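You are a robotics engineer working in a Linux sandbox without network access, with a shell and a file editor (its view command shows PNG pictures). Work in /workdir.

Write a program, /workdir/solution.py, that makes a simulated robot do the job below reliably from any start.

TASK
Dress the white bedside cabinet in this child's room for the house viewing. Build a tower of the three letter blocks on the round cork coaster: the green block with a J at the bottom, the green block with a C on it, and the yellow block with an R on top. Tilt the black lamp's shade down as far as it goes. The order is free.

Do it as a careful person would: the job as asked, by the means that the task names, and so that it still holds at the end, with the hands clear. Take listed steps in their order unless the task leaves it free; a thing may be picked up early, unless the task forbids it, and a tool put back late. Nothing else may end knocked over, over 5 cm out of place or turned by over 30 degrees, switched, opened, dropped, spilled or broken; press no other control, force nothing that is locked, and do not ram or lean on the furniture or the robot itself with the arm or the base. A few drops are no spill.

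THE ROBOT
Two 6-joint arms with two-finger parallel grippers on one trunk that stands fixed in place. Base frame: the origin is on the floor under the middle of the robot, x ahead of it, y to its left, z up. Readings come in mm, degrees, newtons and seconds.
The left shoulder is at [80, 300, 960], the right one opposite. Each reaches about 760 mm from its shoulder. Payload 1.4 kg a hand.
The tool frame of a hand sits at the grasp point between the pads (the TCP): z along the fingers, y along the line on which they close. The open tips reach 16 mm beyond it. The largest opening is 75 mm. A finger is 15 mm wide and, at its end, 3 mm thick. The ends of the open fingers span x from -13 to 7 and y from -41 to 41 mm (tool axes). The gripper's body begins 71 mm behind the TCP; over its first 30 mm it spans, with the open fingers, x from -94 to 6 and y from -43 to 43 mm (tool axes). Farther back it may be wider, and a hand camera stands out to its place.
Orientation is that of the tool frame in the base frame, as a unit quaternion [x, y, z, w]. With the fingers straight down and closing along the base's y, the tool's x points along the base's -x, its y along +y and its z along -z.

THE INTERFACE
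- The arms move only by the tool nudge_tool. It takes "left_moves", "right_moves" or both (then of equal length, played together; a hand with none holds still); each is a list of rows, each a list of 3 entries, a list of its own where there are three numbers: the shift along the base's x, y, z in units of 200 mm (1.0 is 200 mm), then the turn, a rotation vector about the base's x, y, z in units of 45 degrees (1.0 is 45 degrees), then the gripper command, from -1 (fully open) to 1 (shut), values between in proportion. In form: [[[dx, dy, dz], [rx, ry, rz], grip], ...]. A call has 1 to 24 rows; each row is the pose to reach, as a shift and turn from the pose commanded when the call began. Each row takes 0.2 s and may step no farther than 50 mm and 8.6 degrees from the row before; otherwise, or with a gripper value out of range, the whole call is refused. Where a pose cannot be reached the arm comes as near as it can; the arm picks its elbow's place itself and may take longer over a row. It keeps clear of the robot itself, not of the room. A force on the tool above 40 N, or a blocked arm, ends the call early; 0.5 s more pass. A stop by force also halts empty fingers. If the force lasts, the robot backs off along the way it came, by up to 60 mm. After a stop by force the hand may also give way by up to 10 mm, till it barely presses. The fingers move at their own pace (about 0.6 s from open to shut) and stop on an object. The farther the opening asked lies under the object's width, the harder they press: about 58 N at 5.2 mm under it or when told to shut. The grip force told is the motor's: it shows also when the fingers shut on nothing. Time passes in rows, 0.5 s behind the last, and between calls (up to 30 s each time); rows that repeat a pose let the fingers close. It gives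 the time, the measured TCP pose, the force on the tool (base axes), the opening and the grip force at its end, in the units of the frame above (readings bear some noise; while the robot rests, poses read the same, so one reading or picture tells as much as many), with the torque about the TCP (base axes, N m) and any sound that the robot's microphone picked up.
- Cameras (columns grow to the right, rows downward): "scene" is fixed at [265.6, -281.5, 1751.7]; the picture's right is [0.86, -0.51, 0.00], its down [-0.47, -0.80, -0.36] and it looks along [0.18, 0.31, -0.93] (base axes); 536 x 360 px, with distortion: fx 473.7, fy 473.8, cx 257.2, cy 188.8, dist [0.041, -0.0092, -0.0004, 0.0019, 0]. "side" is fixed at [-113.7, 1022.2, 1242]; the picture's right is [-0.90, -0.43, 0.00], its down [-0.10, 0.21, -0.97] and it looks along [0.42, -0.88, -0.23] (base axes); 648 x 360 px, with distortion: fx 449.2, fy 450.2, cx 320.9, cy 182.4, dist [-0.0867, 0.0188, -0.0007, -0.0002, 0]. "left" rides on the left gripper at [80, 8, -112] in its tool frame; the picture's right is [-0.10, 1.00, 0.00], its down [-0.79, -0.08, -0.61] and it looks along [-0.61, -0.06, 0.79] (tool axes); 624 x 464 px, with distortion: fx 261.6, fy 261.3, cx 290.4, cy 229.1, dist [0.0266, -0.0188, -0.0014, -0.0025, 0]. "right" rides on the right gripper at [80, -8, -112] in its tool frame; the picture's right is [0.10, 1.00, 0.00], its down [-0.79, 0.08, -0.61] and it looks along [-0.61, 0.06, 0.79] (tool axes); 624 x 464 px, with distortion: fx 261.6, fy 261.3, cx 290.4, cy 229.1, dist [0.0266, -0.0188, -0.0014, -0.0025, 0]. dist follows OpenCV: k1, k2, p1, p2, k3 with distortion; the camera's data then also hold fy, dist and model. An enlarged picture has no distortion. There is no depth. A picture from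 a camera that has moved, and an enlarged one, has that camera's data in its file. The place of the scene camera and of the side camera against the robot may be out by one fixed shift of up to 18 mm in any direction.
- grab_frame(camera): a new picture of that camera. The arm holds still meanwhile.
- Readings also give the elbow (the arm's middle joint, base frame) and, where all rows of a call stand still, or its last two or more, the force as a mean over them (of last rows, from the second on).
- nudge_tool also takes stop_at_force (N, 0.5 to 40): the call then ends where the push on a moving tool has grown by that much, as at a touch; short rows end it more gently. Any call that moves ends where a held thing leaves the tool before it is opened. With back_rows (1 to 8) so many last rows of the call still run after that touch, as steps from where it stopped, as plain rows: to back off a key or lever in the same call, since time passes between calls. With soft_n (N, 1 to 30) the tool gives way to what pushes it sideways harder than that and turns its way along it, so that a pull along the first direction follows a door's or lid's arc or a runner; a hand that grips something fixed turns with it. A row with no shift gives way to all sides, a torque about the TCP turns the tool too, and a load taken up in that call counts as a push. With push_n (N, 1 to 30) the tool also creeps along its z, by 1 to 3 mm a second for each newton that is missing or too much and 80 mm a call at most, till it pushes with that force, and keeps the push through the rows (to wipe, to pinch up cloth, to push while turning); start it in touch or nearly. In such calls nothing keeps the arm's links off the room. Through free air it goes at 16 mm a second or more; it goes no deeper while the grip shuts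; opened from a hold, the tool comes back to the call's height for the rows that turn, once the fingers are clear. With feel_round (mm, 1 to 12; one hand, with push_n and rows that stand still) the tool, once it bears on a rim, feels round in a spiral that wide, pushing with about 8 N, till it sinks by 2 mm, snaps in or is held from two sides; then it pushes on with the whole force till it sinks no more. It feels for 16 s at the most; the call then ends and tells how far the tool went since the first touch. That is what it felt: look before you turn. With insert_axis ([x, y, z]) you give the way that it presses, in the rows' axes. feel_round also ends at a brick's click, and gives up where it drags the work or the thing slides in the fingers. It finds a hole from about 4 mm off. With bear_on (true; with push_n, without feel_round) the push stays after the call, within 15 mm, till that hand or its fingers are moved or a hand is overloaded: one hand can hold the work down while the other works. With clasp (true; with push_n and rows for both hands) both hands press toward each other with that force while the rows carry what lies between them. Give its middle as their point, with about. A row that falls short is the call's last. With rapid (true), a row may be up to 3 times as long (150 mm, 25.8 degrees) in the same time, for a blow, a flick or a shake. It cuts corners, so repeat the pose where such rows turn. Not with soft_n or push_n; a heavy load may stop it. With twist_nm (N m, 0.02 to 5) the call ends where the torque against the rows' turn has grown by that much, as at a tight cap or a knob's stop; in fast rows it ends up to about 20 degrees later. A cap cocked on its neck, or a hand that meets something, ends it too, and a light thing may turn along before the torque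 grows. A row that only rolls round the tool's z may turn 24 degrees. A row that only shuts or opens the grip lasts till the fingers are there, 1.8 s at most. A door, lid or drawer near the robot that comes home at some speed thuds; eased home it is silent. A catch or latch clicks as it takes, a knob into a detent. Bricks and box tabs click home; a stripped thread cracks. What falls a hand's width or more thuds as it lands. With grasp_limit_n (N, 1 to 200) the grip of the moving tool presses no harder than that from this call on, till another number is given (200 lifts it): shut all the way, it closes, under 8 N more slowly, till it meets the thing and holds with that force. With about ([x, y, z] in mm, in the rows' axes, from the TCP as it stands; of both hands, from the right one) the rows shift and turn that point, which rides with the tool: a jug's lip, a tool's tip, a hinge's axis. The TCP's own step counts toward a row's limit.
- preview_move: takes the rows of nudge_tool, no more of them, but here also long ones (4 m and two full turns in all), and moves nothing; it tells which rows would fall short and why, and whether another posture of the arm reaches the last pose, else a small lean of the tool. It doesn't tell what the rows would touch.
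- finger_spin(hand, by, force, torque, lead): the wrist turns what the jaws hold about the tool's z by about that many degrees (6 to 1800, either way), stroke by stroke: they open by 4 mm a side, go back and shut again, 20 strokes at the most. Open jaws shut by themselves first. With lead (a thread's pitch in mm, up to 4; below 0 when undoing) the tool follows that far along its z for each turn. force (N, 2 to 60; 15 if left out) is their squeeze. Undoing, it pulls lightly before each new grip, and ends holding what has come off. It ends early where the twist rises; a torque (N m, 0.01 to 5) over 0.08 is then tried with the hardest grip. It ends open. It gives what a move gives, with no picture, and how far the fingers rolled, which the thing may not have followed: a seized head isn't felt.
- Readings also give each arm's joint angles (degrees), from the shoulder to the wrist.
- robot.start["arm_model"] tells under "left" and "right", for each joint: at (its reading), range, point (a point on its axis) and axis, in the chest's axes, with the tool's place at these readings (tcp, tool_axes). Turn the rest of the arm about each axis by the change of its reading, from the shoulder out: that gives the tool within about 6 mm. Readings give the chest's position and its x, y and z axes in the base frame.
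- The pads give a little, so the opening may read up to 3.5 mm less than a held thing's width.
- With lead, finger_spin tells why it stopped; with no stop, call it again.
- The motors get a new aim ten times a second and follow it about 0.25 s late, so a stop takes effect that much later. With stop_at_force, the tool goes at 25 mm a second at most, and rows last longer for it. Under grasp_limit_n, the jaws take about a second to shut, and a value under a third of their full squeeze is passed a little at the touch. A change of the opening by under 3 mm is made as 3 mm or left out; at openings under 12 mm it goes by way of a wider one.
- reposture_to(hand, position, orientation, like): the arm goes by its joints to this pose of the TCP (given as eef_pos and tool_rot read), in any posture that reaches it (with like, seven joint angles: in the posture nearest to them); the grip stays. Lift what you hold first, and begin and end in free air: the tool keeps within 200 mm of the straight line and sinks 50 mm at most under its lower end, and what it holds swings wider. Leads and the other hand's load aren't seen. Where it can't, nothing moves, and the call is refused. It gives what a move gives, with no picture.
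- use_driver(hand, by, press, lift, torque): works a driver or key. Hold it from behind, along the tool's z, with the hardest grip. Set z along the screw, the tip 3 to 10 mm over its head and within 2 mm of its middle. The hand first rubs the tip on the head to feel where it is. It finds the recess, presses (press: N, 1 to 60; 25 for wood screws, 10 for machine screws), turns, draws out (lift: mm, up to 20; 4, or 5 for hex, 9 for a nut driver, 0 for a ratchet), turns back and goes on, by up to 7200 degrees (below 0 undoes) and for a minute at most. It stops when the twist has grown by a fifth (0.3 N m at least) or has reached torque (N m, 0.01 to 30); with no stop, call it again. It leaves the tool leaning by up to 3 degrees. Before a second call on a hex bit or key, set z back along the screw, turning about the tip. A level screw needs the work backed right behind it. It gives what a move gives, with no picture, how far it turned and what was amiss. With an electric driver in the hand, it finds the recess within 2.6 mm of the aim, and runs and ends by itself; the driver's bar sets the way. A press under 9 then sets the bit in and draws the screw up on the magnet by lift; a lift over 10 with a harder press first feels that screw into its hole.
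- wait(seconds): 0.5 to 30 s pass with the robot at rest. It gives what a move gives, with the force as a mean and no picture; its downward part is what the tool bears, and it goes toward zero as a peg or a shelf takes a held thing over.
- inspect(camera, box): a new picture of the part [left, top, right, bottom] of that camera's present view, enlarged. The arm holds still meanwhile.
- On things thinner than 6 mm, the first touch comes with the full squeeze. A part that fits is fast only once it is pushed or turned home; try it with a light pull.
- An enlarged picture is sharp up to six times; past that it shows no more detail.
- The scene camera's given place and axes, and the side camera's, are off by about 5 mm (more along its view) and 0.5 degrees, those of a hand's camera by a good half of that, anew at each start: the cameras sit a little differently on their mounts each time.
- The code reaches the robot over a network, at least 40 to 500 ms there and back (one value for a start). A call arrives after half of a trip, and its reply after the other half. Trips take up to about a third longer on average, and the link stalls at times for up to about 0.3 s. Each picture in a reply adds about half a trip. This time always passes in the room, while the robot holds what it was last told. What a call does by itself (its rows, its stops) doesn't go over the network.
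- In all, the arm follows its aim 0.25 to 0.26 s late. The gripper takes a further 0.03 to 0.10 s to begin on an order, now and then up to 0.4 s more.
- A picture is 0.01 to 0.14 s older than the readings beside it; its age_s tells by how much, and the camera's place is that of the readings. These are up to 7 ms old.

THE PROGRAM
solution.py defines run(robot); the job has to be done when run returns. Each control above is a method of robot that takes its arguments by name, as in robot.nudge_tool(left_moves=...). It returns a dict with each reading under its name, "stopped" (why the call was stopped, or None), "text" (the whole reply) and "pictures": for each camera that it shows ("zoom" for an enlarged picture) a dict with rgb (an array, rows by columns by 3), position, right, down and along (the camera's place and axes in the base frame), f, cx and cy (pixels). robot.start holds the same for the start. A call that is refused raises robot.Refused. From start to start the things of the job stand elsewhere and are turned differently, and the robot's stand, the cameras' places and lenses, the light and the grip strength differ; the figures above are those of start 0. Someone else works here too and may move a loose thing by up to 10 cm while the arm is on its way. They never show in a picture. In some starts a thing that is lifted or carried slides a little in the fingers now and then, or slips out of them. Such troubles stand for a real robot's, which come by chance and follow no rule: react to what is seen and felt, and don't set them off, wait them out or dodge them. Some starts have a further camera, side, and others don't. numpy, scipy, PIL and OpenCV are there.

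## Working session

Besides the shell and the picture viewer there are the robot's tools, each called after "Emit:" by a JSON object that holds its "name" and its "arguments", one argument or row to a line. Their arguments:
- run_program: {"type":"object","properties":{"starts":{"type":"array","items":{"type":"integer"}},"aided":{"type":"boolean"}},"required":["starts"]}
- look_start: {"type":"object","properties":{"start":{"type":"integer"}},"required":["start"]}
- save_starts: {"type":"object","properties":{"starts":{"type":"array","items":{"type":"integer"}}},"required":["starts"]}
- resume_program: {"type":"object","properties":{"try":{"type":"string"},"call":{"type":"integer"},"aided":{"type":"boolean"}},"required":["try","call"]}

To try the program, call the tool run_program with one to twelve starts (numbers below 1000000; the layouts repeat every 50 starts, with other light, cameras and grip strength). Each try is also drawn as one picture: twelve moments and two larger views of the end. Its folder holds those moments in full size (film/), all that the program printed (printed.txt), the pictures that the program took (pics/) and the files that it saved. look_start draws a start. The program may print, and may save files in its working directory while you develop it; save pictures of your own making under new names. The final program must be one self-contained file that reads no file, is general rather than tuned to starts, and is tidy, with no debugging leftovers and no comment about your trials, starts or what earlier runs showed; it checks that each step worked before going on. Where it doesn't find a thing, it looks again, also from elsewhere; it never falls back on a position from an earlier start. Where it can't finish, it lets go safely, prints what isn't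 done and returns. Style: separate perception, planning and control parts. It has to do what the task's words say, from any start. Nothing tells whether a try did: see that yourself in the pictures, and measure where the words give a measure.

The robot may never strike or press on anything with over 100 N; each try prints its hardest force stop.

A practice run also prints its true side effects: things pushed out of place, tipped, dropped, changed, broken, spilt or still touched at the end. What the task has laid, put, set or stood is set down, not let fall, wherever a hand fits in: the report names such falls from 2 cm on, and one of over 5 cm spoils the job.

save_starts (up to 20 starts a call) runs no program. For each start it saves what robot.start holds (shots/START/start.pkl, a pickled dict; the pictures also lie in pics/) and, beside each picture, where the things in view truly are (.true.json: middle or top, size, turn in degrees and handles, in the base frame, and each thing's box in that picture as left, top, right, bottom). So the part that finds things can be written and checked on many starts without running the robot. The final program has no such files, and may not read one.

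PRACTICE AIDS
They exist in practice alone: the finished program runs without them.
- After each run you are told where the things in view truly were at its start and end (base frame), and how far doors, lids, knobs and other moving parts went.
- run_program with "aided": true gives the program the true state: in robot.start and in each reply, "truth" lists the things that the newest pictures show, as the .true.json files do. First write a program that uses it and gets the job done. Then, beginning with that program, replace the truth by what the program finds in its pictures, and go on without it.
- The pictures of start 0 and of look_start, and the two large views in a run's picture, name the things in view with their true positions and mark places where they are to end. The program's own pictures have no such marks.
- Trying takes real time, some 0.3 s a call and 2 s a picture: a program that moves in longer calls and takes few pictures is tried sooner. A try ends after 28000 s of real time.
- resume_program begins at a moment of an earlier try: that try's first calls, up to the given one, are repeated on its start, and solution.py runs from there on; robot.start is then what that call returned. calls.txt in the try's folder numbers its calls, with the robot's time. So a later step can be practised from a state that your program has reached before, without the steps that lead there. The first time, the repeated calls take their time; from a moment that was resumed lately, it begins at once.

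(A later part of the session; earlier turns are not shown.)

```bash
cd /workdir/dev; cat p3b_choose.py p4_control.py
```

```text
# ---- Moving blocks: a block is taken and left at one tilt of the hand, so it stays upright.

# The ways to hold a block: the hand's tilt, how far the grasp point lies above the block's
# middle and short of it, and a cost. The shallow ones are for blocks at the end of the reach.
GRIPS = np.array([(tilt, 8.0, 0.15 * tilt, 0.0) for tilt in range(0, 56, 5)]
                 + [(56.0, 9.0, 14.0, 3.0), (57.0, 10.0, 18.0, 6.0), (58.5, 12.0, 22.0, 10.0),
                    (61.0, 18.0, 23.0, 16.0)])
WORK_OPENING = 60.0
LIFT, BACK_OFF = 25.0, 55.0  # how far a block is lifted, and how far back the empty hand waits
AZIMUTHS = np.arange(-180.0, 180.0, 5.0)
HOPELESS = -200.0


@dataclass
class Transfer:
    """How to take a block, and where to leave it; the place is None for its seat in the tower."""
    letter: str
    grasp: np.ndarray
    opening: float
    yaw: float
    place: np.ndarray = None


def backed(poses, distance):
    """Poses drawn back along the fingers."""
    moved = np.array(poses)
    moved[..., :3] -= distance * tool_axes(poses)[..., 2]
    return moved


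def ease(arm, world, poses, opening):
    """A score for each pose as one at which to take or leave a block."""
    room = np.min([slack(arm, world, p, opening)
                   for p in (poses, shifted(poses, LIFT * UP), backed(poses, BACK_OFF))], axis=0)
    askew = np.abs(poses[:, 3] - azimuth_of(poses[:, :3] - arm.pillar))
    score = (room.clip(max=10) + 5 * room.clip(max=0) + 0.1 * (arm.spare_reach(poses) - 55).clip(max=0)
             - 0.04 * np.abs(poses[:, 4] - 25) - 0.02 * askew)
    return np.where(room > -5, score, HOPELESS)


def pose_grid(centre, azimuths):
    """The poses for a block at a place: a row for each grip, a column for each azimuth."""
    azimuth, tilt = np.meshgrid(wrap(azimuths + 30) - 30, GRIPS[:, 0])
    rise, short = GRIPS.T[1:3, :, None, None]
    return np.dstack([centre + rise * UP - short * heading(azimuth), azimuth, tilt])


def grasp_options(arm, world, letter):
    """For each grip the best grasp: its score, its pose and the opening to come with.
    Where the hand cannot stand square to a block, the closing fingers turn the block."""
    cube, best = world.blocks[letter], [(HOPELESS, None, 0.0)] * len(GRIPS)
    for skew in () if world.covered(letter) else (0.0, 8.0, 16.0, 24.0, 34.0, 45.0):
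        opening = WORK_OPENING + skew / 3
        poses = pose_grid(cube.centre, cube.yaw + np.add.outer((-skew, skew), AZIMUTHS[::18]).ravel())
        scores = ease(arm, world.without(letter), poses.reshape(-1, 5), opening) - 0.9 * skew
        for row, score in enumerate(scores.reshape(poses.shape[:2]) - GRIPS[:, 3:]):
            if score.max() > best[row][0]:
                best[row] = (score.max(), poses[row, score.argmax()], opening)
    return best


def around_place(world, letter, place):
    """The world without a block and the blocks under a place; None if the place is taken."""
    around = world.without(letter, *world.under(place))
    return None if any(c.distance(place) < 0.8 * BLOCK for c in around.blocks.values()) else around


def transfer_options(arm, world, letter, place, yaw, grasps):
    """For each of the azimuths, counted from a yaw: the score of leaving the block at the
    place, and the grasp for that."""
    around = around_place(world, letter, place)
    if around is None:
        return np.full(len(AZIMUTHS), HOPELESS), [grasps[0]] * len(AZIMUTHS)
    poses = pose_grid(place, yaw + AZIMUTHS)
    scores = ease(arm, around, poses.reshape(-1, 5), WORK_OPENING).reshape(poses.shape[:2])
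    scores = scores + np.array([score for score, _, _ in grasps])[:, None]
    return scores.max(0).clip(min=HOPELESS), [grasps[row] for row in scores.argmax(0)]


def misalignment_cost(angle):
    return 0.2 * np.abs(wrap(angle, 90.0))


def plan_tower(arm, world):
    """The next transfer to the tower (None if it cannot be made) and a score for all that remain.
    The lowest block is turned so that the others can be set square on it."""
    built = world.built()
    yaw = world.blocks[TOWER[built - 1]].yaw if built else 0.0
    costs = misalignment_cost(AZIMUTHS - (np.zeros(1) if built else AZIMUTHS[:18])[:, None])
    options = []
    for letter in TOWER[built:]:
        seat, grasps = world.seat(letter), grasp_options(arm, world, letter)
        options.append(transfer_options(arm, world, letter, seat, yaw, grasps))
        world = world.with_block(letter, Cube.upright(seat, yaw))
    totals = sum((scores - costs).max(1) for scores, _ in options)
    scores, grasps = options[0]
    best = (scores - costs[totals.argmax()]).argmax()
    if scores[best] < HOPELESS / 2:
        return None, totals.max()
    return Transfer(TOWER[built], *grasps[best][1:], yaw + AZIMUTHS[best]), totals.max()


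def free_places(world, letter, near):
    """Places on the bare top with room for a block, the nearest first."""
    places = map_points(world.top + BLOCK / 2)[::8, ::8].reshape(-1, 3)
    places = places[world.depth_on_top(places) > BLOCK / 2 + 8]
    gaps = [np.linalg.norm(places - world.coaster, axis=1) - COASTER_RADIUS + 10,
            world.lamp.stand_distance(places) - 20]
    gaps += [cube.distance(places) - 12 for cube in world.without(letter).blocks.values()]
    places = places[np.min(gaps, axis=0) > 40]
    return places[np.argsort(np.linalg.norm(places - near, axis=1))]


def next_transfer(arm, world):
    """The next block to the tower, or else the setting aside that helps most; None if none does."""
    transfer, outlook = plan_tower(arm, world)
    if transfer is not None:
        return transfer
    best = -np.inf
    for letter in TOWER[world.built():]:
        grasps = grasp_options(arm, world, letter)
        places = free_places(world, letter, world.blocks[letter].centre)
        for place in places[::len(places) // 10 + 1]:
            scores, chosen = transfer_options(arm, world, letter, place, 0.0, grasps)
            if scores.max() > HOPELESS / 2:
                yaw = AZIMUTHS[scores.argmax()]
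                _, prospect = plan_tower(arm, world.with_block(letter, Cube.upright(place, yaw)))
                if prospect > outlook - HOPELESS / 2 and scores.max() + prospect > best:
                    best = scores.max() + prospect
                    transfer = Transfer(letter, *chosen[scores.argmax()][1:], yaw, place)
    return transfer


def release_pose(held, place, azimuth, lean):
    """The pose that puts a held block at a place, leaning by so much about the fingers' pinch."""
    up = held.axes[:, 2]
    pose = np.append(place, (azimuth, np.degrees(np.arctan2(-up[0], -up[2])) + lean))
    axes = tool_axes(pose)
    sunk = place[2] - BLOCK / 2 - Cube(place, axes @ held.axes).corners()[:, 2].min()
    return shifted(pose, sunk * UP - axes @ held.centre)


def choose_release(arm, world, letter, held, place, yaw, most_lean):
    """The azimuth and the lean at which to leave a held block, as it lies in the fingers now."""
    around = around_place(world, letter, place)
    ahead = held.placed_at(np.zeros(3), tool_axes(release_pose(held, place, 0.0, 0.0))).yaw
    aims = np.array([(wrap(yaw - ahead + azimuth + 30) - 30, lean) for azimuth in AZIMUTHS
                     for lean in np.arange(-most_lean, most_lean + 1, 4.0)])
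    if around is None:
        return None
    scores = ease(arm, around, np.array([release_pose(held, place, *aim) for aim in aims]), WORK_OPENING)
    scores -= misalignment_cost(aims[:, 0] + ahead - yaw) + 2.0 * np.abs(aims[:, 1])
    return aims[scores.argmax()] if scores.max() > HOPELESS / 2 else None


# ---- Tilting the shade: the shut fingers press on its back and follow it round the hinge.

STAND_OFF = 30.0  # how far from the shade the fingers wait


def pressing_pose(lamp, aim):
    """The pose at which the shut fingers, aimed by azimuth and tilt, touch the shade's back.
    The lower the shade, the nearer to its mouth they touch, so that their drag helps."""
    along = np.interp(lamp.elevation, (-60.0, 5.0), (97.0, 82.0))
    axes, fingers = tool_axes(np.append(np.zeros(3), aim)), hand_balls(0.0)[-42:]
    tcp = lamp.on_shade((along, 0.0, np.interp(along, *Lamp.PROFILE.T) + 20)) - axes @ (5, 0, 14)
    for _ in range(4):
        gap = (lamp.shade_distance(tcp + fingers[:, :3] @ axes.T) - fingers[:, 3]).min()
        tcp = tcp - gap * lamp.shade_axes()[2]
    return np.append(tcp, aim)


def waiting_pose(lamp, aim):
    return shifted(pressing_pose(lamp, aim), STAND_OFF * lamp.shade_axes()[2])


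def pressing_arc(lamp, aim, first, last):
    """The pressing poses from one elevation, which is left out, down to another."""
    elevations = np.linspace(first, last, int((first - last) / 2) + 2)[1:]
    return np.array([pressing_pose(replace(lamp, elevation=e), aim) for e in elevations])


def touched_elevation(lamp, aim, pose):
    """The elevation, near the present one, at which the shade would touch the fingers at a pose."""
    for _ in range(6):
        gap = (pose - pressing_pose(lamp, aim))[:3] @ lamp.shade_axes()[2]
        lamp = replace(lamp, elevation=lamp.elevation + np.degrees(gap / Lamp.PROFILE[-1, 0]))
    return lamp.elevation


def pressing_aim(arm, world):
    """The hand's azimuth and tilt that suit the whole way down, or None."""
    lamp, best, found = world.lamp, -np.inf, None
    stages = [replace(lamp, elevation=e) for e in np.linspace(lamp.elevation, Lamp.LOWEST - 4, 6)]
    for askew in np.arange(-60.0, 61.0, 10.0):
        for tilt in (60.0, 68.0, 76.0, 84.0):
            aim = (wrap(lamp.azimuth + 180 + askew), tilt)
            poses = np.array([pressing_pose(stage, aim) for stage in stages])
            room = min(slack(arm, world, poses, 0.0, with_shade=False).min(),
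                       slack(arm, world, waiting_pose(lamp, aim), 0.0)[0])
            score = min(room, 13.0) - 0.3 * abs(askew) - 0.3 * abs(tilt - 68)
            if room >= 0 and score > best:
                best, found = score, aim
    return found


# ======================================================================================
# Control
# ======================================================================================

class Trouble(Exception):
    """A step did not go as planned; the things have to be looked over again."""


class Hand:
    """Moves one hand to true poses, through its calibrated arm."""

    ROW_SHIFT, ROW_TURN, MOST_ROWS = 200.0, 45.0, 22

    def __init__(self, robot, side):
        self.robot, self.side, self.arm = robot, side, Arm(robot.start, side)
        self.take_in(robot.start)
        self.asked_opening = FULL_OPENING
        camera, (tcp, axes) = View(robot.start["pictures"][side]), self.reading
        self.mount = (camera.position - tcp) @ axes, axes.T @ camera.axes

    def take_in(self, reply):
        self.reading = (np.array(reply[f"{self.side}_eef_pos"], float),
                        Rotation.from_quat(reply[f"{self.side}_tool_rot"]).as_matrix())
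        self.opening = float(reply[f"{self.side}_opening"])
        self.force = np.array(reply[f"{self.side}_contact_force"], float)

    @property
    def place(self):
        return self.arm.true_place(*self.reading)

    @property
    def pose(self):
        tcp, axes = self.place
        pan = azimuth_of(tcp - self.arm.pillar)
        azimuth = pan + wrap(azimuth_of(axes[:, 1]) - 90 - pan)
        return np.append(tcp, (azimuth, np.degrees(np.arctan2(-axes[2, 0], -axes[2, 2]))))

    def put_camera(self, view):
        """Moves a view of this hand's camera to where the camera truly is."""
        tcp, axes = self.place
        view.position, view.axes = tcp + axes @ self.mount[0], axes @ self.mount[1]
        return view

    def take_in_picture(self, view):
        """Takes the hand's reading from a fresh picture of its camera."""
        axes = view.axes @ self.mount[1].T
        self.reading = view.position - axes @ self.mount[0], axes
        return self.put_camera(view)

    def send(self, shifts, turns, **options):
        grip = float(1 - 2 * self.asked_opening / FULL_OPENING)
        rows = [[(shift / self.ROW_SHIFT).tolist(), (vector / self.ROW_TURN).tolist(), grip]
                for shift, vector in zip(shifts, turns)]
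        reply = self.robot.nudge_tool(**{f"{self.side}_moves": rows}, **options)
        self.take_in(reply)
        return reply["stopped"]

    def follow(self, poses, skews=None, **options):
        """Goes through poses, a row each. Tells why it was stopped, if it was."""
        aims = tool_axes(poses) if skews is None else turn(skews) @ tool_axes(poses)
        tcps, axes = self.arm.read_place(poses[:, :3], aims)
        return self.send(tcps - self.reading[0], turn_vector(axes @ self.reading[1].T), **options)

    def move(self, goal, step=25.0, **options):
        """Goes straight to a pose, easing in and out. Tells why it was stopped, if it was."""
        for _ in range(8):
            start = self.pose
            skew = turn_vector(self.place[1] @ tool_axes(start).T)
            turning = np.abs(goal - start)[3:].sum() + np.linalg.norm(skew)
            rows = 1.4 * max(np.linalg.norm((goal - start)[:3]) / step, turning / 6.5) + 1
            part = min(1.0, (self.MOST_ROWS - 1) / rows)
            time = np.linspace(0, 1, int(np.ceil(rows * part)) + 1)[1:]
            share = part * np.append(time - 0.3 * np.sin(2 * np.pi * time) / (2 * np.pi), 1.0)[:, None]
            stopped = self.follow(start + share * (goal - start), (1 - share) * skew, **options)
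            if stopped or part == 1.0:
                return stopped
        return "the arm does not get there"

    def settle(self, goal, within, step=25.0, **options):
        """Goes to a pose, and makes up for what the joints' friction has held back."""
        for _ in range(4):
            stopped = self.move(goal, step, **options)
            if stopped or pose_distance(self.pose, goal) <= within:
                break
        return stopped

    def set_opening(self, opening):
        self.asked_opening = opening
        return self.send(np.zeros((3, 3)), np.zeros((3, 3)))
```

```bash
cd /workdir/dev; cat p5_job.py; cat hooks.py; cat sum.py
```

```text
# ======================================================================================
# The job
# ======================================================================================

LOOKOUTS = np.array([(360, 320, 930, -35, 50), (400, 330, 950, -60, 45), (350, 220, 900, -10, 45),
                     (330, 120, 880, -25, 50)], float)
MOST_STEPS = 24
SHADE_DOUBT = 7.0  # how far off a measured elevation of the shade may be


@dataclass
class Load:
    """The block in the fingers: its pose in the tool's axes, and where it was taken."""
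    letter: str
    held: Cube
    origin: Cube


class Job:
    """Builds the tower, tilts the shade, and looks everything over when a step fails."""

    def __init__(self, robot):
        self.hand, self.idle_hand = Hand(robot, "left"), Hand(robot, "right")
        self.arm, self.eyes = self.hand.arm, Eyes(robot, self.hand)
        self.world, self.load = World(), None
        self.shade_pressed = False  # whether the shade has been felt at its stop
        self.dead_ends = 0  # how often no way was found to go on with the tower
        self.gate = 14.0  # a thing seen farther than this from its place has been moved

    def run(self):
        """Gives what is left undone."""
        self.idle_hand.move(shifted(self.idle_hand.pose, (-70, -100, 40)))
        surveyed = False
        for step in range(MOST_STEPS):
            try:
                self.clear_hand()
                if not surveyed:
                    self.survey()
                    if not self.undone():
                        return []
                if self.world.built() < len(TOWER) and self.dead_ends < 3 and step < MOST_STEPS - 4:
                    self.move_block()
                elif not self.shade_down():
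                    self.tilt_shade()
                elif self.undone():
                    break
                surveyed = bool(self.undone())
            except Trouble as trouble:
                print(f"Looking again: {trouble}.")
                surveyed = False
        return self.give_up()

    def shade_down(self):
        return self.shade_pressed and self.world.lamp.elevation < Lamp.LOWEST + 2 * SHADE_DOUBT

    def undone(self):
        tasks = [f"block {letter} is not in the tower" for letter in TOWER[self.world.built():]]
        return tasks + ([] if self.shade_down() else ["the shade is not all the way down"])

    def give_up(self):
        try:
            self.clear_hand()
            self.travel(LOOKOUTS[0])
        except Trouble as trouble:
            print(f"The hand stays where it is: {trouble}.")
        return self.undone() or ["the last check did not pass"]

    # ---- Moving

    def go(self, goal, within, **options):
        stopped = self.hand.settle(goal, within, **options)
        if stopped:
            raise Trouble(f"the arm was stopped ({stopped})")

    def travel(self, goal):
        held = self.load and self.load.held
        path = plan_path(self.arm, self.world, self.hand.pose, goal, self.hand.opening, held)
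        if path is None:
            raise Trouble("there is no clear way for the hand")
        for pose in path:
            self.go(pose, 5.0)

    # ---- Looking the things over

    def survey(self):
        """Finds all things anew, from as many lookouts as it takes, and calibrates the arm."""
        found, registered = World(self.world.top, outline=self.world.outline), False
        for lookout in LOOKOUTS if self.world.lamp else LOOKOUTS[:2]:
            self.travel(lookout)
            if found.missing():
                self.eyes.search("scene", found, self.world)
            self.world.lamp = found.lamp or self.world.lamp
            if self.register(found) or self.register(self.world):
                registered = True
                if found.missing():
                    self.eyes.search("left", found, self.world)
                if not found.missing() and self.eyes.measure_tower(found, found.built(doubt=12.0)):
                    break
        if found.missing() and "side" in self.eyes.lenses:
            self.eyes.search("side", found, self.world)
        if found.missing() or not registered:
            raise Trouble("not found: " + ", ".join(found.missing() or ["a block to go by"]))
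        if found.outline is None:
            found.note_outline()
        self.world = found

    def register(self, world):
        """Calibrates the arm on any block of a world. Tells whether that was possible."""
        letters = [name for name in self.eyes.in_sight(world) if name != "coaster"]
        radii = (18, 75) if self.arm.sightings else (75,)
        return any(self.confirm(world, letter, self.eyes.block("left", world, letter, radius))
                   for radius in radii for letter in letters)

    def confirm(self, world, name, seen):
        """Calibrates the arm on a thing, if a second thing is then seen in its place."""
        if seen is None or seen.angle_to(world.as_cube(name)) > 15:
            return False
        self.calibrate(world, name, seen)
        if any(self.in_place(world, other, self.eyes.thing(world, other))
               for other in self.eyes.in_sight(world) if other != name):
            return True
        self.arm.forget_sighting()
        return False

    def calibrate(self, world, name, seen):
        known = world.as_cube(name)
        weight = float(name != "coaster" and known.lean < 1)
        self.arm.calibrate(self.hand.reading, seen, known, [1, 1, 1, weight, weight, weight])

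    def in_place(self, world, name, seen):
        known = world.as_cube(name)
        return (seen is not None and np.linalg.norm(seen.centre - known.centre) < self.gate
                and seen.angle_to(known) < self.gate / 2)

    def take_sighting(self, name, seen):
        """Calibrates the arm on a thing that is where it was; else it has been moved."""
        if self.in_place(self.world, name, seen):
            self.calibrate(self.world, name, seen)
        elif not self.confirm(self.world, name, seen):
            self.gate += 3.0 * (seen is not None)
            raise Trouble(f"{name} is not where it was")

    # ---- Blocks

    def move_block(self):
        transfer = next_transfer(self.arm, self.world)
        if transfer is None:
            self.dead_ends += 1
            raise Trouble("the next block cannot be reached")
        if not self.reach_round(transfer):
            return
        self.lift(transfer.letter)
        if transfer.place is None:
            self.stack(transfer.yaw)
        else:
            self.set_aside(transfer.place, transfer.yaw)

    def reach_round(self, transfer):
        """Brings the fingers round a block in stages, looking at it each time.
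        Gives False if the looks show the grasp to be so tight that it is better planned anew."""
        letter, grasp = transfer.letter, transfer.grasp

        def room():
            return slack(self.arm, self.world.without(letter), grasp, transfer.opening)[0]

        least_room = min(room() - 4.0, 0.0)
        self.hand.set_opening(transfer.opening)
        self.travel(backed(grasp, BACK_OFF))
        for look in range(8):
            self.take_sighting(letter, self.eyes.block("left", self.world, letter, 22 if look else 32))
            miss = (grasp - self.hand.pose)[:3] @ tool_axes(grasp)
            aside, ahead = np.hypot(miss[0], miss[1]), miss[2]
            if aside < 3.0 and abs(ahead) < 3.0:
                return True
            if room() < least_room:
                self.go(backed(grasp, BACK_OFF), 6.0, step=12.0)
                return False
            distance = ahead if aside > 6 and ahead > 20 else 28.0 if ahead > 38 else 0.0
            self.hand.settle(backed(grasp, distance), 2.0, step=12.0, stop_at_force=22)
        raise Trouble(f"the fingers do not get round {letter}")

    def lift(self, letter):
        """Shuts the fingers on the block between them and lifts it."""
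        known = self.world.blocks[letter]
        self.hand.set_opening(0.0)
        squared = known.turned(UP * wrap(self.hand.pose[3] - known.yaw, 90.0))
        self.load = Load(letter, squared.relative_to(*self.hand.place), known)
        self.world = self.world.without(letter)
        self.check_grip()
        self.go(shifted(self.hand.pose, LIFT * UP), 5.0, step=12.0)
        self.look_at_load()

    def check_grip(self):
        if not BLOCK - 6 < self.hand.opening < 1.5 * BLOCK:
            raise Trouble(f"{self.load.letter} is not in the fingers")

    def look_at_load(self, below=None):
        """Measures how the block lies in the fingers, and the thing under it."""
        self.check_grip()
        held, support = self.eyes.load(self.world, self.load.letter, self.load.held, below)
        if held is None:
            raise Trouble(f"{self.load.letter} is not seen in the fingers")
        self.load.held = held
        if below is not None:
            self.take_sighting(below, support)

    def carry_over(self, place, yaw, most_lean):
        """Brings the held block over a place. Gives the azimuth and the lean to leave it at."""
        aim = choose_release(self.arm, self.world, self.load.letter, self.load.held, place, yaw, most_lean)
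        if aim is None:
            raise Trouble(f"{self.load.letter} cannot be set down as it is held")
        self.travel(shifted(release_pose(self.load.held, place, *aim), LIFT * UP))
        return aim

    def stack(self, yaw):
        """Lowers the held block onto its seat in stages, looking at both each time."""
        letter = self.load.letter
        seat, below = self.world.seat(letter), (("coaster",) + TOWER)[TOWER.index(letter)]
        aim, planned, last_gap = None, self.load.held, np.inf
        for look in range(14):
            if aim is None or self.load.held.angle_to(planned) > 4:
                aim, planned = self.carry_over(seat, yaw, 4.0), self.load.held
            else:
                goal = release_pose(self.load.held, seat, *aim)
                aside, gap = level_distance(goal, self.hand.pose), (self.hand.pose - goal)[2]
                lined_up = aside < 2.2 + 0.17 * look
                if lined_up and (gap < 0.8 or last_gap - 0.3 < gap < 3.0):
                    break
                last_gap = gap
                if gap < 13 and (lined_up or (gap > 2.5 and aside < 6)):
                    stopped = self.hand.move(shifted(goal, -1.5 * UP), step=4.0)
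                else:
                    stopped = self.hand.settle(shifted(goal, 7.0 * UP), 1.2, step=8.0)
                if stopped:
                    raise Trouble(f"the arm was stopped ({stopped})")
            self.look_at_load(below)
        else:
            raise Trouble(f"{letter} does not come to rest on its seat")
        self.let_go(seat)
        if not self.eyes.measure_tower(self.world, TOWER.index(letter) + 1):
            raise Trouble(f"{letter} is not seen in the tower")

    def set_aside(self, place, yaw):
        """Sets the held block down on the bare top."""
        aim = self.carry_over(place, yaw, 24.0)
        self.go(shifted(release_pose(self.load.held, place, *aim), -3.0 * UP), 4.0, step=6.0)
        self.let_go(place)

    def let_go(self, place):
        """Opens the fingers and draws them back from the block."""
        yaw = self.load.held.placed_at(*self.hand.place).yaw
        self.world, self.load = self.world.with_block(self.load.letter, Cube.upright(place, yaw)), None
        self.hand.set_opening(WORK_OPENING)
        self.go(backed(self.hand.pose, BACK_OFF), 6.0, step=10.0)

    def clear_hand(self):
        """After a failed step: puts back what the fingers hold, or leaves a dropped block be."""
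        if self.load is None:
            return
        self.hand.set_opening(0.0)
        if self.hand.opening < BLOCK - 6:
            self.load = None
            self.go(backed(shifted(self.hand.pose, 10 * UP), 30), 6.0)
            self.hand.set_opening(WORK_OPENING)
            return
        origin = self.load.origin
        for place in [origin.centre, *free_places(self.world, self.load.letter, origin.centre)]:
            if choose_release(self.arm, self.world, self.load.letter, self.load.held, place, 0.0, 24.0) is not None:
                return self.set_aside(place, origin.yaw)
        raise Trouble("there is no place for the held block")

    # ---- The shade

    def look_at_shade(self, elevation):
        """Measures the shade's elevation; while it is not seen, the expected one stands in."""
        expected = replace(self.world.lamp, elevation=elevation)
        self.world.lamp = self.eyes.lamp("scene", expected, shade_only=True) or expected
        return self.world.lamp.elevation

    def tilt_shade(self):
        """Presses the shade down to its stop with the shut fingers, and sees that it stays there."""
        aim = pressing_aim(self.arm, self.world)
        if aim is None:
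            raise Trouble("the shade cannot be reached")
        self.hand.set_opening(0.0)
        self.travel(waiting_pose(self.world.lamp, aim))
        lamp = self.eyes.lamp("scene", self.world.lamp)
        if lamp is None or level_distance(lamp.hinge, self.world.lamp.hinge) > 10:
            raise Trouble("the lamp is not where it was")
        self.world.lamp = lamp
        try:
            lowest = self.press_shade(lamp, aim)
        finally:
            self.hand.settle(shifted(self.hand.pose, STAND_OFF * self.world.lamp.shade_axes()[2]), 6.0)
        lamp = self.eyes.lamp("scene", self.world.lamp)
        if lamp is None or lamp.elevation > min(lowest + 4, Lamp.LOWEST + SHADE_DOUBT):
            raise Trouble("the shade is not at its stop")
        self.shade_pressed = True

    def press_shade(self, lamp, aim):
        """Follows the shade down, the last part in small steps, until it stands still and holds
        the hand back. Gives its elevation then."""
        reached = self.press(lamp, aim, lamp.elevation + 12, min(lamp.elevation, -20.0))
        seen, resisted, missed = self.look_at_shade(reached), 0.0, 0.0
        while seen > Lamp.LOWEST - SHADE_DOUBT and resisted < np.clip(seen - Lamp.LOWEST, 3.5, 7.0):
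            last, start = seen, reached
            step = np.clip(last - Lamp.LOWEST - SHADE_DOUBT, 2.0, 20.0)
            reached = self.press(lamp, aim, start, start - step)
            seen = self.look_at_shade(max(last + reached - start, Lamp.LOWEST))
            if seen < last - 0.6:
                resisted = missed = 0.0
            elif reached > start - step / 2:
                resisted += step
            else:
                missed += step
            if missed > 18:
                raise Trouble("the fingers have lost the shade")
        return seen

    def press(self, lamp, aim, first, last):
        """Moves the fingers round the hinge between two elevations. Gives the one they reach."""
        poses = pressing_arc(lamp, aim, first, last)
        for part in np.array_split(poses, len(poses) // Hand.MOST_ROWS + 1):
            stopped = self.hand.follow(part)
            if stopped:
                raise Trouble(f"the arm was stopped ({stopped})")
        return touched_elevation(replace(lamp, elevation=last), aim, self.hand.pose)


def run(robot):
    undone = Job(robot).run()
    print("Not done: " + "; ".join(undone) + "." if undone else "The tower stands and the shade is down.")


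# ---------------- dev hooks ----------------
import sys as _sys, pickle as _pickle, time as _time, traceback as _tb
np.set_printoptions(precision=1, suppress=True, linewidth=200)
_MOVES = []
_S = dict(n=0, pic=0, t=0.0, truth=None)
class _Robot:
    def __init__(self, r): self._r = r; self.start = r.start; self.Refused = r.Refused
    def __getattr__(self, name):
        f = getattr(self._r, name)
        def call(**k):
            rep = f(**k); _S['n'] += 1; _S['t'] = rep.get('t', _S['t'])
            if name == 'nudge_tool' and 'left_moves' in k: _MOVES.append((k, {a: b for a, b in rep.items() if a.startswith('left') or a == 'stopped'}))
            if rep.get('truth'): _S['truth'] = rep['truth']
            if name in ('inspect', 'grab_frame'):
                _S['pic'] += 1; p = list(rep['pictures'].values())[0]
            if rep.get('stopped'): print('   !! stopped', name, rep['stopped'], '|', rep['text'][:300].replace('\n', ' '))
            return rep
        return call
def _fmt(x):
    if isinstance(x, Cube): return f'Cube({x.centre} yaw {x.yaw:.1f} lean {x.lean:.1f})'
    if isinstance(x, Lamp): return f'Lamp({x.foot} az {x.azimuth:.1f} el {x.elevation:.1f})'
    if isinstance(x, (tuple, list)): return '(' + ', '.join(_fmt(y) for y in x) + ')'
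    if isinstance(x, dict): return '{' + ', '.join(f'{k}: {_fmt(y)}' for k, y in x.items()) + '}'
    if isinstance(x, float): return f'{x:.2f}'
    return str(x)
def _P(*a): print(f"[{_S['n']:3d} {_S['t']:5.0f}s]", *[_fmt(x) for x in a], flush=True)
def _after(owner, name, f):
    g = globals(); old = g[name] if owner is None else getattr(owner, name)
    def new(*a, **k):
        r = old(*a, **k); f(r, *a, **k); return r
    if owner is None: g[name] = new
    else: setattr(owner, name, new)
def _before(owner, name, f):
    old = getattr(owner, name)
    def new(*a, **k):
        f(*a, **k); return old(*a, **k)
    setattr(owner, name, new)
_FITS = []
def _keep(kind, view, args, r):
    v = object.__new__(View); v.__dict__.update(view.__dict__); d = dict(v.__dict__); d['rgb'] = None
    _FITS.append((kind, _S['n'], d, args, r))
_PICS = {}
def _plain(x):
    if isinstance(x, Cube): return ('Cube', x.centre, x.axes)
    if isinstance(x, Lamp): return ('Lamp', x.foot, x.azimuth, x.elevation)
    if isinstance(x, (str, float, int, np.ndarray, type(None))): return x
    return [_plain(y) for y in x]
def _rec(kind):
    def f(r, view, *a):
        _PICS.setdefault(_S['n'], view.rgb.astype(np.uint8)); _keep(kind, view, _plain(a), _plain(r))
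    return f
for _k in ('find_cube', 'find_coaster', 'fit_lamp'): _after(None, _k, _rec(_k))
_Q = []
_after(None, 'refine_cube', lambda r, *a: _Q.append(r))
def _cube(r, v, col, *a):
    _P('     cube', col, r, 'q', sorted([round(float(q), 2) for c, q in _Q])[::-1]); _Q.clear()
_after(None, 'find_cube', _cube)
_after(None, 'fit_coaster', lambda r, *a: _P('     coaster', r[0], 'q', float(r[1])))
_after(None, 'read_letter', lambda r, *a: _P('     letter', r))
_after(Eyes, 'lamp', lambda r, e, *a, **k: _P('     lamp', r, 'F', e.hand.force, [(t['now']) for t in _S['truth'] or [] if t['name'] == 'lamp shade']))
_after(Eyes, 'search', lambda r, e, cam, w, b: _P('  search', cam, 'top', w.top, 'co', w.coaster, w.blocks, w.lamp))
_after(Eyes, 'measure_tower', lambda r, e, w, h: _P('  tower', r, [w.blocks[k].centre - w.seat(k) for k in TOWER[:h]], [w.blocks[k].yaw for k in TOWER[:h]]))
_after(Eyes, 'load', lambda r, e, w, l, held, below=None: _P('   held', r[0] and (r[0].centre, turn_vector(r[0].axes @ held.axes.T)), 'open', e.hand.opening,
       'rel', r[1] and r[0].placed_at(*e.hand.place).centre - r[1].centre, 'F', e.hand.force))
def _miss(tag):
    def f(j, w, name, seen):
        known = w.as_cube(name)
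        _P(tag, name, seen and (seen.centre - known.centre, turn_vector(seen.squared_to(known.axes).axes @ known.axes.T)))
    return f
_before(Job, 'calibrate', _miss('    calib')); _before(Job, 'in_place', _miss('   miss'))
_after(Job, 'calibrate', lambda r, j, *a: _P('    cal=', j.arm.offsets, j.arm.shift, 'pose', j.hand.pose))
_after(Hand, 'move', lambda r, h, goal, *a, **k: _P('    move', goal, 'err', h.pose - goal, 'F', h.force))
_after(Hand, 'set_opening', lambda r, h, o: _P('    open', o, h.opening))
_after(None, 'next_transfer', lambda r, *a: _P('TRANSFER', r))
for _k in ('survey', 'stack', 'set_aside', 'tilt_shade', 'let_go'): _before(Job, _k, lambda *a, _k=_k: _P(_k.upper()))
_run = run
def run(robot):
    out = _sys.stdout; _sys.stdout = open('out.txt', 'w'); t0 = _time.process_time()
    try: _run(_Robot(robot))
    except Exception: print(_tb.format_exc())
    _P('END pics', _S['pic'], 'cpu', _time.process_time() - t0)
    _sys.stdout.close(); _sys.stdout = out
    _pickle.dump((_MOVES, {a: b for a, b in robot.start.items() if a != 'pictures'}), open('moves.pkl', 'wb'))
    _pickle.dump((_FITS, _PICS), open('fits.pkl', 'wb'))
    print(''.join(l for l in open('out.txt') if not l.startswith(('[', '   !!')))[-700:])
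import sys,glob,re
for d in sorted(glob.glob(f'/workdir/runs/{sys.argv[1]}_*')):
    L=open(d+'/out.txt').read().split('\n')
    ev=[]
    for l in L:
        m=re.match(r'\[ *(\d+) +(\d+)s\] (TRANSFER.*letter=.(.)|STACK|SET_ASIDE|TILT_SHADE|SURVEY|END)',l)
        if m: ev.append((m.group(4) or m.group(3)[:3].lower())+m.group(1))
        elif l.startswith('Looking'): ev.append('<'+l[15:]+'>')
        elif l.startswith('   !!'): ev.append('!!'+l[14:70])
    print(d.split('/')[-1],' '.join(ev))
```

Emit:
{"name": "run_program", "arguments": {
  "starts": [70,66,86,63,62,65,34,38,90,46],
  "aided": true
}}

```text
start 70: the program ran to its end; ended at 239 s after 161 calls; force stops 0; side effects: none; picture: runs/017_start70/film.png
truly, at the start (base frame, mm): letter block middle [545.0, 192.0, 737.0], turned -37.0 degrees; coaster top [599.0, -3.0, 726.0], turned 137.0 degrees; letter block middle [621.0, 156.0, 737.0], turned 91.0 degrees; letter block middle [449.0, -69.0, 737.0], turned -25.0 degrees; lamp shade middle [597.0, -100.0, 1045.0], turned to 33.0 degrees (shut -30.0, open 35.0); desk lamp middle [610.0, -195.0, 871.0], turned -82.0 degrees; lamp switch middle [609.0, -191.0, 1037.0], turned to 90.0 degrees (shut 0.0, open 90.0); coaster middle [599.0, -3.0, 723.0], turned 137.0 degrees
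truly, at the end (base frame, mm): letter block middle [599.0, -4.0, 743.0], turned -45.0 degrees; coaster top [599.0, -3.0, 726.0], turned 136.0 degrees; letter block middle [599.0, -4.0, 777.0], turned 45.0 degrees; letter block middle [600.0, -5.0, 811.0], turned -45.0 degrees; lamp shade middle [597.0, -102.0, 984.0], turned to -30.0 degrees (shut -30.0, open 35.0); desk lamp middle [610.0, -195.0, 871.0], turned -82.0 degrees; lamp switch middle [604.0, -151.0, 1063.0], turned to 90.0 degrees (shut 0.0, open 90.0); coaster middle [599.0, -3.0, 723.0], turned 136.0 degrees
truly, parts that move: lamp shade turns from -30 (shut) to 35 (open) degrees: 33 at the start, -30 to 33 on the way, -30 at the end; lamp switch turns from 0 (shut) to 90 (open) degrees: 90 at the start, 90 to 90 on the way, 90 at the end; cabinet left door turns from 0 (shut) to 105 (open) degrees: 0 at the start, 0 to 0 on the way, 0 at the end; cabinet right door turns from 0 (shut) to 105 (open) degrees: 0 at the start, 0 to 0 on the way, 0 at the end
The tower stands and the shade is down.

start 66: the program ran to its end; ended at 255 s after 168 calls; force stops 0; side effects: none; picture: runs/017_start66/film.png
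truly, at the start (base frame, mm): letter block middle [543.0, 207.0, 737.0], turned 87.0 degrees; coaster top [590.0, 65.0, 726.0], turned 27.0 degrees; letter block middle [723.0, 96.0, 737.0], turned -30.0 degrees; letter block middle [572.0, -59.0, 737.0], turned -55.0 degrees; lamp shade middle [597.0, -100.0, 1045.0], turned to 33.0 degrees (shut -30.0, open 35.0); desk lamp middle [610.0, -195.0, 871.0], turned -82.0 degrees; lamp switch middle [609.0, -191.0, 1037.0], turned to 90.0 degrees (shut 0.0, open 90.0); coaster middle [590.0, 65.0, 723.0], turned 27.0 degrees
truly, at the end (base frame, mm): letter block middle [589.0, 63.0, 743.0], turned 65.0 degrees; coaster top [590.0, 65.0, 726.0], turned 27.0 degrees; letter block middle [589.0, 64.0, 777.0], turned -25.0 degrees; letter block middle [590.0, 63.0, 811.0], turned -25.0 degrees; lamp shade middle [597.0, -102.0, 984.0], turned to -30.0 degrees (shut -30.0, open 35.0); desk lamp middle [610.0, -195.0, 871.0], turned -82.0 degrees; lamp switch middle [604.0, -151.0, 1063.0], turned to 90.0 degrees (shut 0.0, open 90.0); coaster middle [590.0, 65.0, 723.0], turned 27.0 degrees
truly, parts that move: lamp shade turns from -30 (shut) to 35 (open) degrees: 33 at the start, -30 to 33 on the way, -30 at the end; lamp switch turns from 0 (shut) to 90 (open) degrees: 90 at the start, 90 to 90 on the way, 90 at the end; cabinet left door turns from 0 (shut) to 105 (open) degrees: 0 at the start, 0 to 0 on the way, 0 at the end; tide pools book cover turns from 0 (shut) to 180 (open) degrees: -0 at the start, -0 to -0 on the way, -0 at the end; cabinet right door turns from 0 (shut) to 105 (open) degrees: 0 at the start, 0 to 0 on the way, 0 at the end
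Looking again: J is not where it was.
The tower stands and the shade is down.

start 86: the program ran to its end; ended at 174 s after 142 calls; force stops 0; side effects: none; picture: runs/017_start86/film.png
truly, at the start (base frame, mm): letter block middle [571.0, 148.0, 737.0], turned -19.0 degrees; coaster top [499.0, 19.0, 726.0], turned 120.0 degrees; letter block middle [712.0, 71.0, 737.0], turned 111.0 degrees; letter block middle [448.0, -90.0, 737.0], turned 39.0 degrees; lamp shade middle [597.0, -150.0, 1045.0], turned to 33.0 degrees (shut -30.0, open 35.0); desk lamp middle [610.0, -245.0, 871.0], turned -82.0 degrees; lamp switch middle [609.0, -241.0, 1037.0], turned to 90.0 degrees (shut 0.0, open 90.0); coaster middle [499.0, 19.0, 723.0], turned 120.0 degrees
truly, at the end (base frame, mm): letter block middle [500.0, 18.0, 743.0], turned -30.0 degrees; coaster top [499.0, 19.0, 726.0], turned 120.0 degrees; letter block middle [499.0, 17.0, 777.0], turned 62.0 degrees; letter block middle [501.0, 18.0, 811.0], turned 62.0 degrees; lamp shade middle [597.0, -152.0, 984.0], turned to -30.0 degrees (shut -30.0, open 35.0); lamp switch middle [604.0, -201.0, 1063.0], turned to 90.0 degrees (shut 0.0, open 90.0); desk lamp middle [610.0, -245.0, 871.0], turned -82.0 degrees; coaster middle [499.0, 19.0, 723.0], turned 120.0 degrees
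truly, parts that move: lamp shade turns from -30 (shut) to 35 (open) degrees: 33 at the start, -30 to 33 on the way, -30 at the end; lamp switch turns from 0 (shut) to 90 (open) degrees: 90 at the start, 90 to 90 on the way, 90 at the end; cabinet left door turns from 0 (shut) to 105 (open) degrees: 0 at the start, 0 to 0 on the way, 0 at the end; tide pools book cover turns from 0 (shut) to 180 (open) degrees: -0 at the start, -0 to -0 on the way, -0 at the end; cabinet right door turns from 0 (shut) to 105 (open) degrees: 0 at the start, 0 to 0 on the way, 0 at the end
The tower stands and the shade is down.

start 63: the program ran to its end; ended at 268 s after 170 calls; force stops 0; side effects: none; picture: runs/017_start63/film.png
truly, at the start (base frame, mm): letter block middle [553.0, 197.0, 737.0], turned 114.0 degrees; coaster top [487.0, 60.0, 726.0], turned 67.0 degrees; letter block middle [708.0, 94.0, 737.0], turned 10.0 degrees; letter block middle [449.0, -89.0, 737.0], turned -99.0 degrees; lamp shade middle [597.0, -100.0, 1045.0], turned to 33.0 degrees (shut -30.0, open 35.0); desk lamp middle [610.0, -195.0, 871.0], turned -82.0 degrees; lamp switch middle [609.0, -191.0, 1037.0], turned to 90.0 degrees (shut 0.0, open 90.0); coaster middle [487.0, 60.0, 723.0], turned 67.0 degrees
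truly, at the end (base frame, mm): letter block middle [488.0, 60.0, 743.0], turned 59.0 degrees; coaster top [487.0, 60.0, 726.0], turned 67.0 degrees; letter block middle [489.0, 61.0, 777.0], turned -29.0 degrees; letter block middle [490.0, 60.0, 811.0], turned -119.0 degrees; lamp shade middle [597.0, -102.0, 984.0], turned to -30.0 degrees (shut -30.0, open 35.0); coaster middle [487.0, 60.0, 723.0], turned 67.0 degrees; desk lamp middle [610.0, -195.0, 871.0], turned -82.0 degrees; lamp switch middle [604.0, -151.0, 1063.0], turned to 90.0 degrees (shut 0.0, open 90.0)
truly, parts that move: lamp shade turns from -30 (shut) to 35 (open) degrees: 33 at the start, -30 to 33 on the way, -30 at the end; lamp switch turns from 0 (shut) to 90 (open) degrees: 90 at the start, 90 to 90 on the way, 90 at the end; cabinet left door turns from 0 (shut) to 105 (open) degrees: 0 at the start, 0 to 0 on the way, 0 at the end; cabinet right door turns from 0 (shut) to 105 (open) degrees: 0 at the start, 0 to 0 on the way, 0 at the end; tide pools book cover turns from 0 (shut) to 180 (open) degrees: -0 at the start, -0 to -0 on the way, -0 at the end
Looking again: J is not where it was.
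The tower stands and the shade is down.

start 62: the program ran to its end; ended at 235 s after 160 calls; force stops 0; side effects: none; picture: runs/017_start62/film.png
truly, at the start (base frame, mm): letter block middle [612.0, 183.0, 737.0], turned -106.0 degrees; coaster top [620.0, 31.0, 726.0], turned 99.0 degrees; letter block middle [710.0, 132.0, 737.0], turned -150.0 degrees; letter block middle [463.0, -60.0, 737.0], turned 170.0 degrees; lamp shade middle [597.0, -100.0, 1045.0], turned to 33.0 degrees (shut -30.0, open 35.0); desk lamp middle [610.0, -195.0, 871.0], turned -82.0 degrees; coaster middle [620.0, 31.0, 723.0], turned 99.0 degrees
truly, at the end (base frame, mm): letter block middle [620.0, 31.0, 743.0], turned -115.0 degrees; coaster top [620.0, 31.0, 726.0], turned 99.0 degrees; letter block middle [620.0, 31.0, 777.0], turned 156.0 degrees; letter block middle [618.0, 31.0, 811.0], turned 156.0 degrees; lamp shade middle [597.0, -102.0, 984.0], turned to -30.0 degrees (shut -30.0, open 35.0); desk lamp middle [610.0, -195.0, 871.0], turned -82.0 degrees; lamp switch middle [604.0, -151.0, 1063.0], turned to 90.0 degrees (shut 0.0, open 90.0); coaster middle [620.0, 31.0, 723.0], turned 99.0 degrees
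truly, parts that move: lamp shade turns from -30 (shut) to 35 (open) degrees: 33 at the start, -30 to 33 on the way, -30 at the end; lamp switch turns from 0 (shut) to 90 (open) degrees: 90 at the start, 90 to 90 on the way, 90 at the end; cabinet left door turns from 0 (shut) to 105 (open) degrees: 0 at the start, 0 to 0 on the way, 0 at the end; tide pools book cover turns from 0 (shut) to 180 (open) degrees: -0 at the start, -0 to -0 on the way, -0 at the end; cabinet right door turns from 0 (shut) to 105 (open) degrees: 0 at the start, 0 to 0 on the way, 0 at the end
Looking again: J is not where it was.
The tower stands and the shade is down.

start 65: the program ran to its end; ended at 232 s after 138 calls; force stops 0; side effects: none; picture: runs/017_start65/film.png
truly, at the start (base frame, mm): letter block middle [435.0, 225.0, 737.0], turned 91.0 degrees; coaster top [543.0, 153.0, 726.0], turned -85.0 degrees; letter block middle [663.0, 203.0, 737.0], turned -150.0 degrees; letter block middle [525.0, -47.0, 737.0], turned -11.0 degrees; lamp shade middle [597.0, -100.0, 1045.0], turned to 33.0 degrees (shut -30.0, open 35.0); coaster middle [543.0, 153.0, 723.0], turned -85.0 degrees; desk lamp middle [610.0, -195.0, 871.0], turned -82.0 degrees; lamp switch middle [609.0, -191.0, 1037.0], turned to 90.0 degrees (shut 0.0, open 90.0)
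truly, at the end (base frame, mm): letter block middle [542.0, 153.0, 743.0], turned 75.0 degrees; coaster top [543.0, 153.0, 726.0], turned -85.0 degrees; letter block middle [542.0, 153.0, 777.0], turned -104.0 degrees; letter block middle [543.0, 153.0, 811.0], turned -13.0 degrees; lamp shade middle [598.0, -102.0, 984.0], turned to -30.0 degrees (shut -30.0, open 35.0); coaster middle [543.0, 153.0, 723.0], turned -85.0 degrees; desk lamp middle [610.0, -195.0, 871.0], turned -82.0 degrees; lamp switch middle [605.0, -151.0, 1063.0], turned to 90.0 degrees (shut 0.0, open 90.0)
truly, parts that move: lamp shade turns from -30 (shut) to 35 (open) degrees: 33 at the start, -30 to 33 on the way, -30 at the end; lamp switch turns from 0 (shut) to 90 (open) degrees: 90 at the start, 90 to 90 on the way, 90 at the end; cabinet left door turns from 0 (shut) to 105 (open) degrees: 0 at the start, 0 to 0 on the way, 0 at the end; tide pools book cover turns from 0 (shut) to 180 (open) degrees: -0 at the start, -0 to -0 on the way, -0 at the end; cabinet right door turns from 0 (shut) to 105 (open) degrees: 0 at the start, 0 to 0 on the way, 0 at the end
The tower stands and the shade is down.

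start 34: the program ran to its end; ended at 204 s after 136 calls; force stops 0; side effects: none; picture: runs/017_start34/film.png
truly, at the start (base frame, mm): letter block middle [572.0, 118.0, 737.0], turned 146.0 degrees; coaster top [518.0, -62.0, 726.0], turned 124.0 degrees; letter block middle [666.0, 63.0, 737.0], turned 19.0 degrees; letter block middle [439.0, -169.0, 737.0], turned -21.0 degrees; lamp shade middle [547.0, -150.0, 1045.0], turned to 33.0 degrees (shut -30.0, open 35.0); desk lamp middle [560.0, -245.0, 871.0], turned -82.0 degrees; lamp switch middle [559.0, -241.0, 1037.0], turned to 90.0 degrees (shut 0.0, open 90.0); coaster middle [518.0, -62.0, 723.0], turned 124.0 degrees
truly, at the end (base frame, mm): letter block middle [517.0, -62.0, 743.0], turned 140.0 degrees; coaster top [518.0, -62.0, 726.0], turned 124.0 degrees; letter block middle [516.0, -62.0, 777.0], turned -40.0 degrees; letter block middle [517.0, -62.0, 811.0], turned -40.0 degrees; lamp shade middle [548.0, -152.0, 984.0], turned to -30.0 degrees (shut -30.0, open 35.0); lamp switch middle [554.0, -201.0, 1063.0], turned to 90.0 degrees (shut 0.0, open 90.0); desk lamp middle [560.0, -245.0, 871.0], turned -82.0 degrees; coaster middle [518.0, -62.0, 723.0], turned 124.0 degrees
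truly, parts that move: lamp shade turns from -30 (shut) to 35 (open) degrees: 33 at the start, -30 to 33 on the way, -30 at the end; lamp switch turns from 0 (shut) to 90 (open) degrees: 90 at the start, 90 to 90 on the way, 90 at the end; cabinet left door turns from 0 (shut) to 105 (open) degrees: 0 at the start, 0 to 0 on the way, 0 at the end; cabinet right door turns from 0 (shut) to 105 (open) degrees: 0 at the start, 0 to 0 on the way, 0 at the end
The tower stands and the shade is down.

start 38: the program ran to its end; ended at 181 s after 152 calls; force stops 0; side effects: none; picture: runs/017_start38/film.png
truly, at the start (base frame, mm): letter block middle [521.0, 112.0, 737.0], turned 29.0 degrees; coaster top [608.0, -3.0, 726.0], turned 34.0 degrees; letter block middle [675.0, 101.0, 737.0], turned 116.0 degrees; letter block middle [475.0, -99.0, 737.0], turned -63.0 degrees; lamp shade middle [597.0, -100.0, 1045.0], turned to 33.0 degrees (shut -30.0, open 35.0); desk lamp middle [610.0, -195.0, 871.0], turned -82.0 degrees; lamp switch middle [609.0, -191.0, 1037.0], turned to 90.0 degrees (shut 0.0, open 90.0); coaster middle [608.0, -3.0, 723.0], turned 34.0 degrees
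truly, at the end (base frame, mm): letter block middle [608.0, -5.0, 743.0], turned 46.0 degrees; coaster top [608.0, -3.0, 726.0], turned 34.0 degrees; letter block middle [608.0, -5.0, 777.0], turned 46.0 degrees; letter block middle [607.0, -5.0, 811.0], turned -44.0 degrees; lamp shade middle [597.0, -102.0, 984.0], turned to -30.0 degrees (shut -30.0, open 35.0); desk lamp middle [610.0, -195.0, 871.0], turned -82.0 degrees; lamp switch middle [604.0, -151.0, 1063.0], turned to 90.0 degrees (shut 0.0, open 90.0)
truly, parts that move: lamp shade turns from -30 (shut) to 35 (open) degrees: 33 at the start, -30 to 33 on the way, -30 at the end; lamp switch turns from 0 (shut) to 90 (open) degrees: 90 at the start, 90 to 90 on the way, 90 at the end; cabinet left door turns from 0 (shut) to 105 (open) degrees: 0 at the start, 0 to 0 on the way, 0 at the end; cabinet right door turns from 0 (shut) to 105 (open) degrees: 0 at the start, 0 to 0 on the way, 0 at the end
Looking again: J is not where it was.
The tower stands and the shade is down.

start 90: the program ran to its end; ended at 213 s after 135 calls; force stops 0; side effects: none; picture: runs/017_start90/film.png
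truly, at the start (base frame, mm): letter block middle [497.0, 200.0, 737.0], turned -31.0 degrees; coaster top [478.0, 71.0, 726.0], turned 27.0 degrees; letter block middle [636.0, 107.0, 737.0], turned 22.0 degrees; letter block middle [408.0, -72.0, 737.0], turned -82.0 degrees; lamp shade middle [547.0, -100.0, 1045.0], turned to 33.0 degrees (shut -30.0, open 35.0); desk lamp middle [560.0, -195.0, 871.0], turned -82.0 degrees; lamp switch middle [559.0, -191.0, 1037.0], turned to 90.0 degrees (shut 0.0, open 90.0); coaster middle [478.0, 71.0, 723.0], turned 27.0 degrees
truly, at the end (base frame, mm): letter block middle [477.0, 70.0, 743.0], turned -30.0 degrees; coaster top [478.0, 71.0, 726.0], turned 27.0 degrees; letter block middle [477.0, 70.0, 777.0], turned -30.0 degrees; letter block middle [478.0, 70.0, 811.0], turned -120.0 degrees; lamp shade middle [547.0, -102.0, 984.0], turned to -30.0 degrees (shut -30.0, open 35.0); coaster middle [478.0, 71.0, 723.0], turned 27.0 degrees; desk lamp middle [560.0, -195.0, 871.0], turned -82.0 degrees; lamp switch middle [554.0, -151.0, 1063.0], turned to 90.0 degrees (shut 0.0, open 90.0)
truly, parts that move: lamp shade turns from -30 (shut) to 35 (open) degrees: 33 at the start, -30 to 33 on the way, -30 at the end; lamp switch turns from 0 (shut) to 90 (open) degrees: 90 at the start, 90 to 90 on the way, 90 at the end; cabinet left door turns from 0 (shut) to 105 (open) degrees: 0 at the start, 0 to 0 on the way, 0 at the end; cabinet right door turns from 0 (shut) to 105 (open) degrees: 0 at the start, 0 to 0 on the way, 0 at the end
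The tower stands and the shade is down.

start 46: the program ran to its end; ended at 202 s after 144 calls; force stops 0; side effects: none; picture: runs/017_start46/film.png
truly, at the start (base frame, mm): letter block middle [491.0, 98.0, 737.0], turned -53.0 degrees; coaster top [600.0, -65.0, 726.0], turned 106.0 degrees; letter block middle [684.0, 87.0, 737.0], turned -16.0 degrees; letter block middle [483.0, -118.0, 737.0], turned -100.0 degrees; lamp shade middle [597.0, -150.0, 1045.0], turned to 33.0 degrees (shut -30.0, open 35.0); desk lamp middle [610.0, -245.0, 871.0], turned -82.0 degrees; lamp switch middle [609.0, -241.0, 1037.0], turned to 90.0 degrees (shut 0.0, open 90.0); coaster middle [600.0, -65.0, 723.0], turned 106.0 degrees
truly, at the end (base frame, mm): letter block middle [599.0, -66.0, 743.0], turned -34.0 degrees; coaster top [600.0, -65.0, 726.0], turned 106.0 degrees; letter block middle [599.0, -67.0, 777.0], turned -35.0 degrees; letter block middle [602.0, -68.0, 811.0], turned -124.0 degrees; lamp shade middle [597.0, -152.0, 984.0], turned to -30.0 degrees (shut -30.0, open 35.0); lamp switch middle [604.0, -201.0, 1063.0], turned to 90.0 degrees (shut 0.0, open 90.0); desk lamp middle [610.0, -245.0, 871.0], turned -82.0 degrees
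truly, parts that move: lamp shade turns from -30 (shut) to 35 (open) degrees: 33 at the start, -30 to 33 on the way, -30 at the end; lamp switch turns from 0 (shut) to 90 (open) degrees: 90 at the start, 90 to 90 on the way, 90 at the end; cabinet left door turns from 0 (shut) to 105 (open) degrees: 0 at the start, 0 to 0 on the way, 0 at the end; tide pools book cover turns from 0 (shut) to 180 (open) degrees: -0 at the start, -0 to -0 on the way, -0 at the end; cabinet right door turns from 0 (shut) to 105 (open) degrees: 0 at the start, 0 to 0 on the way, 0 at the end
The tower stands and the shade is down.
```

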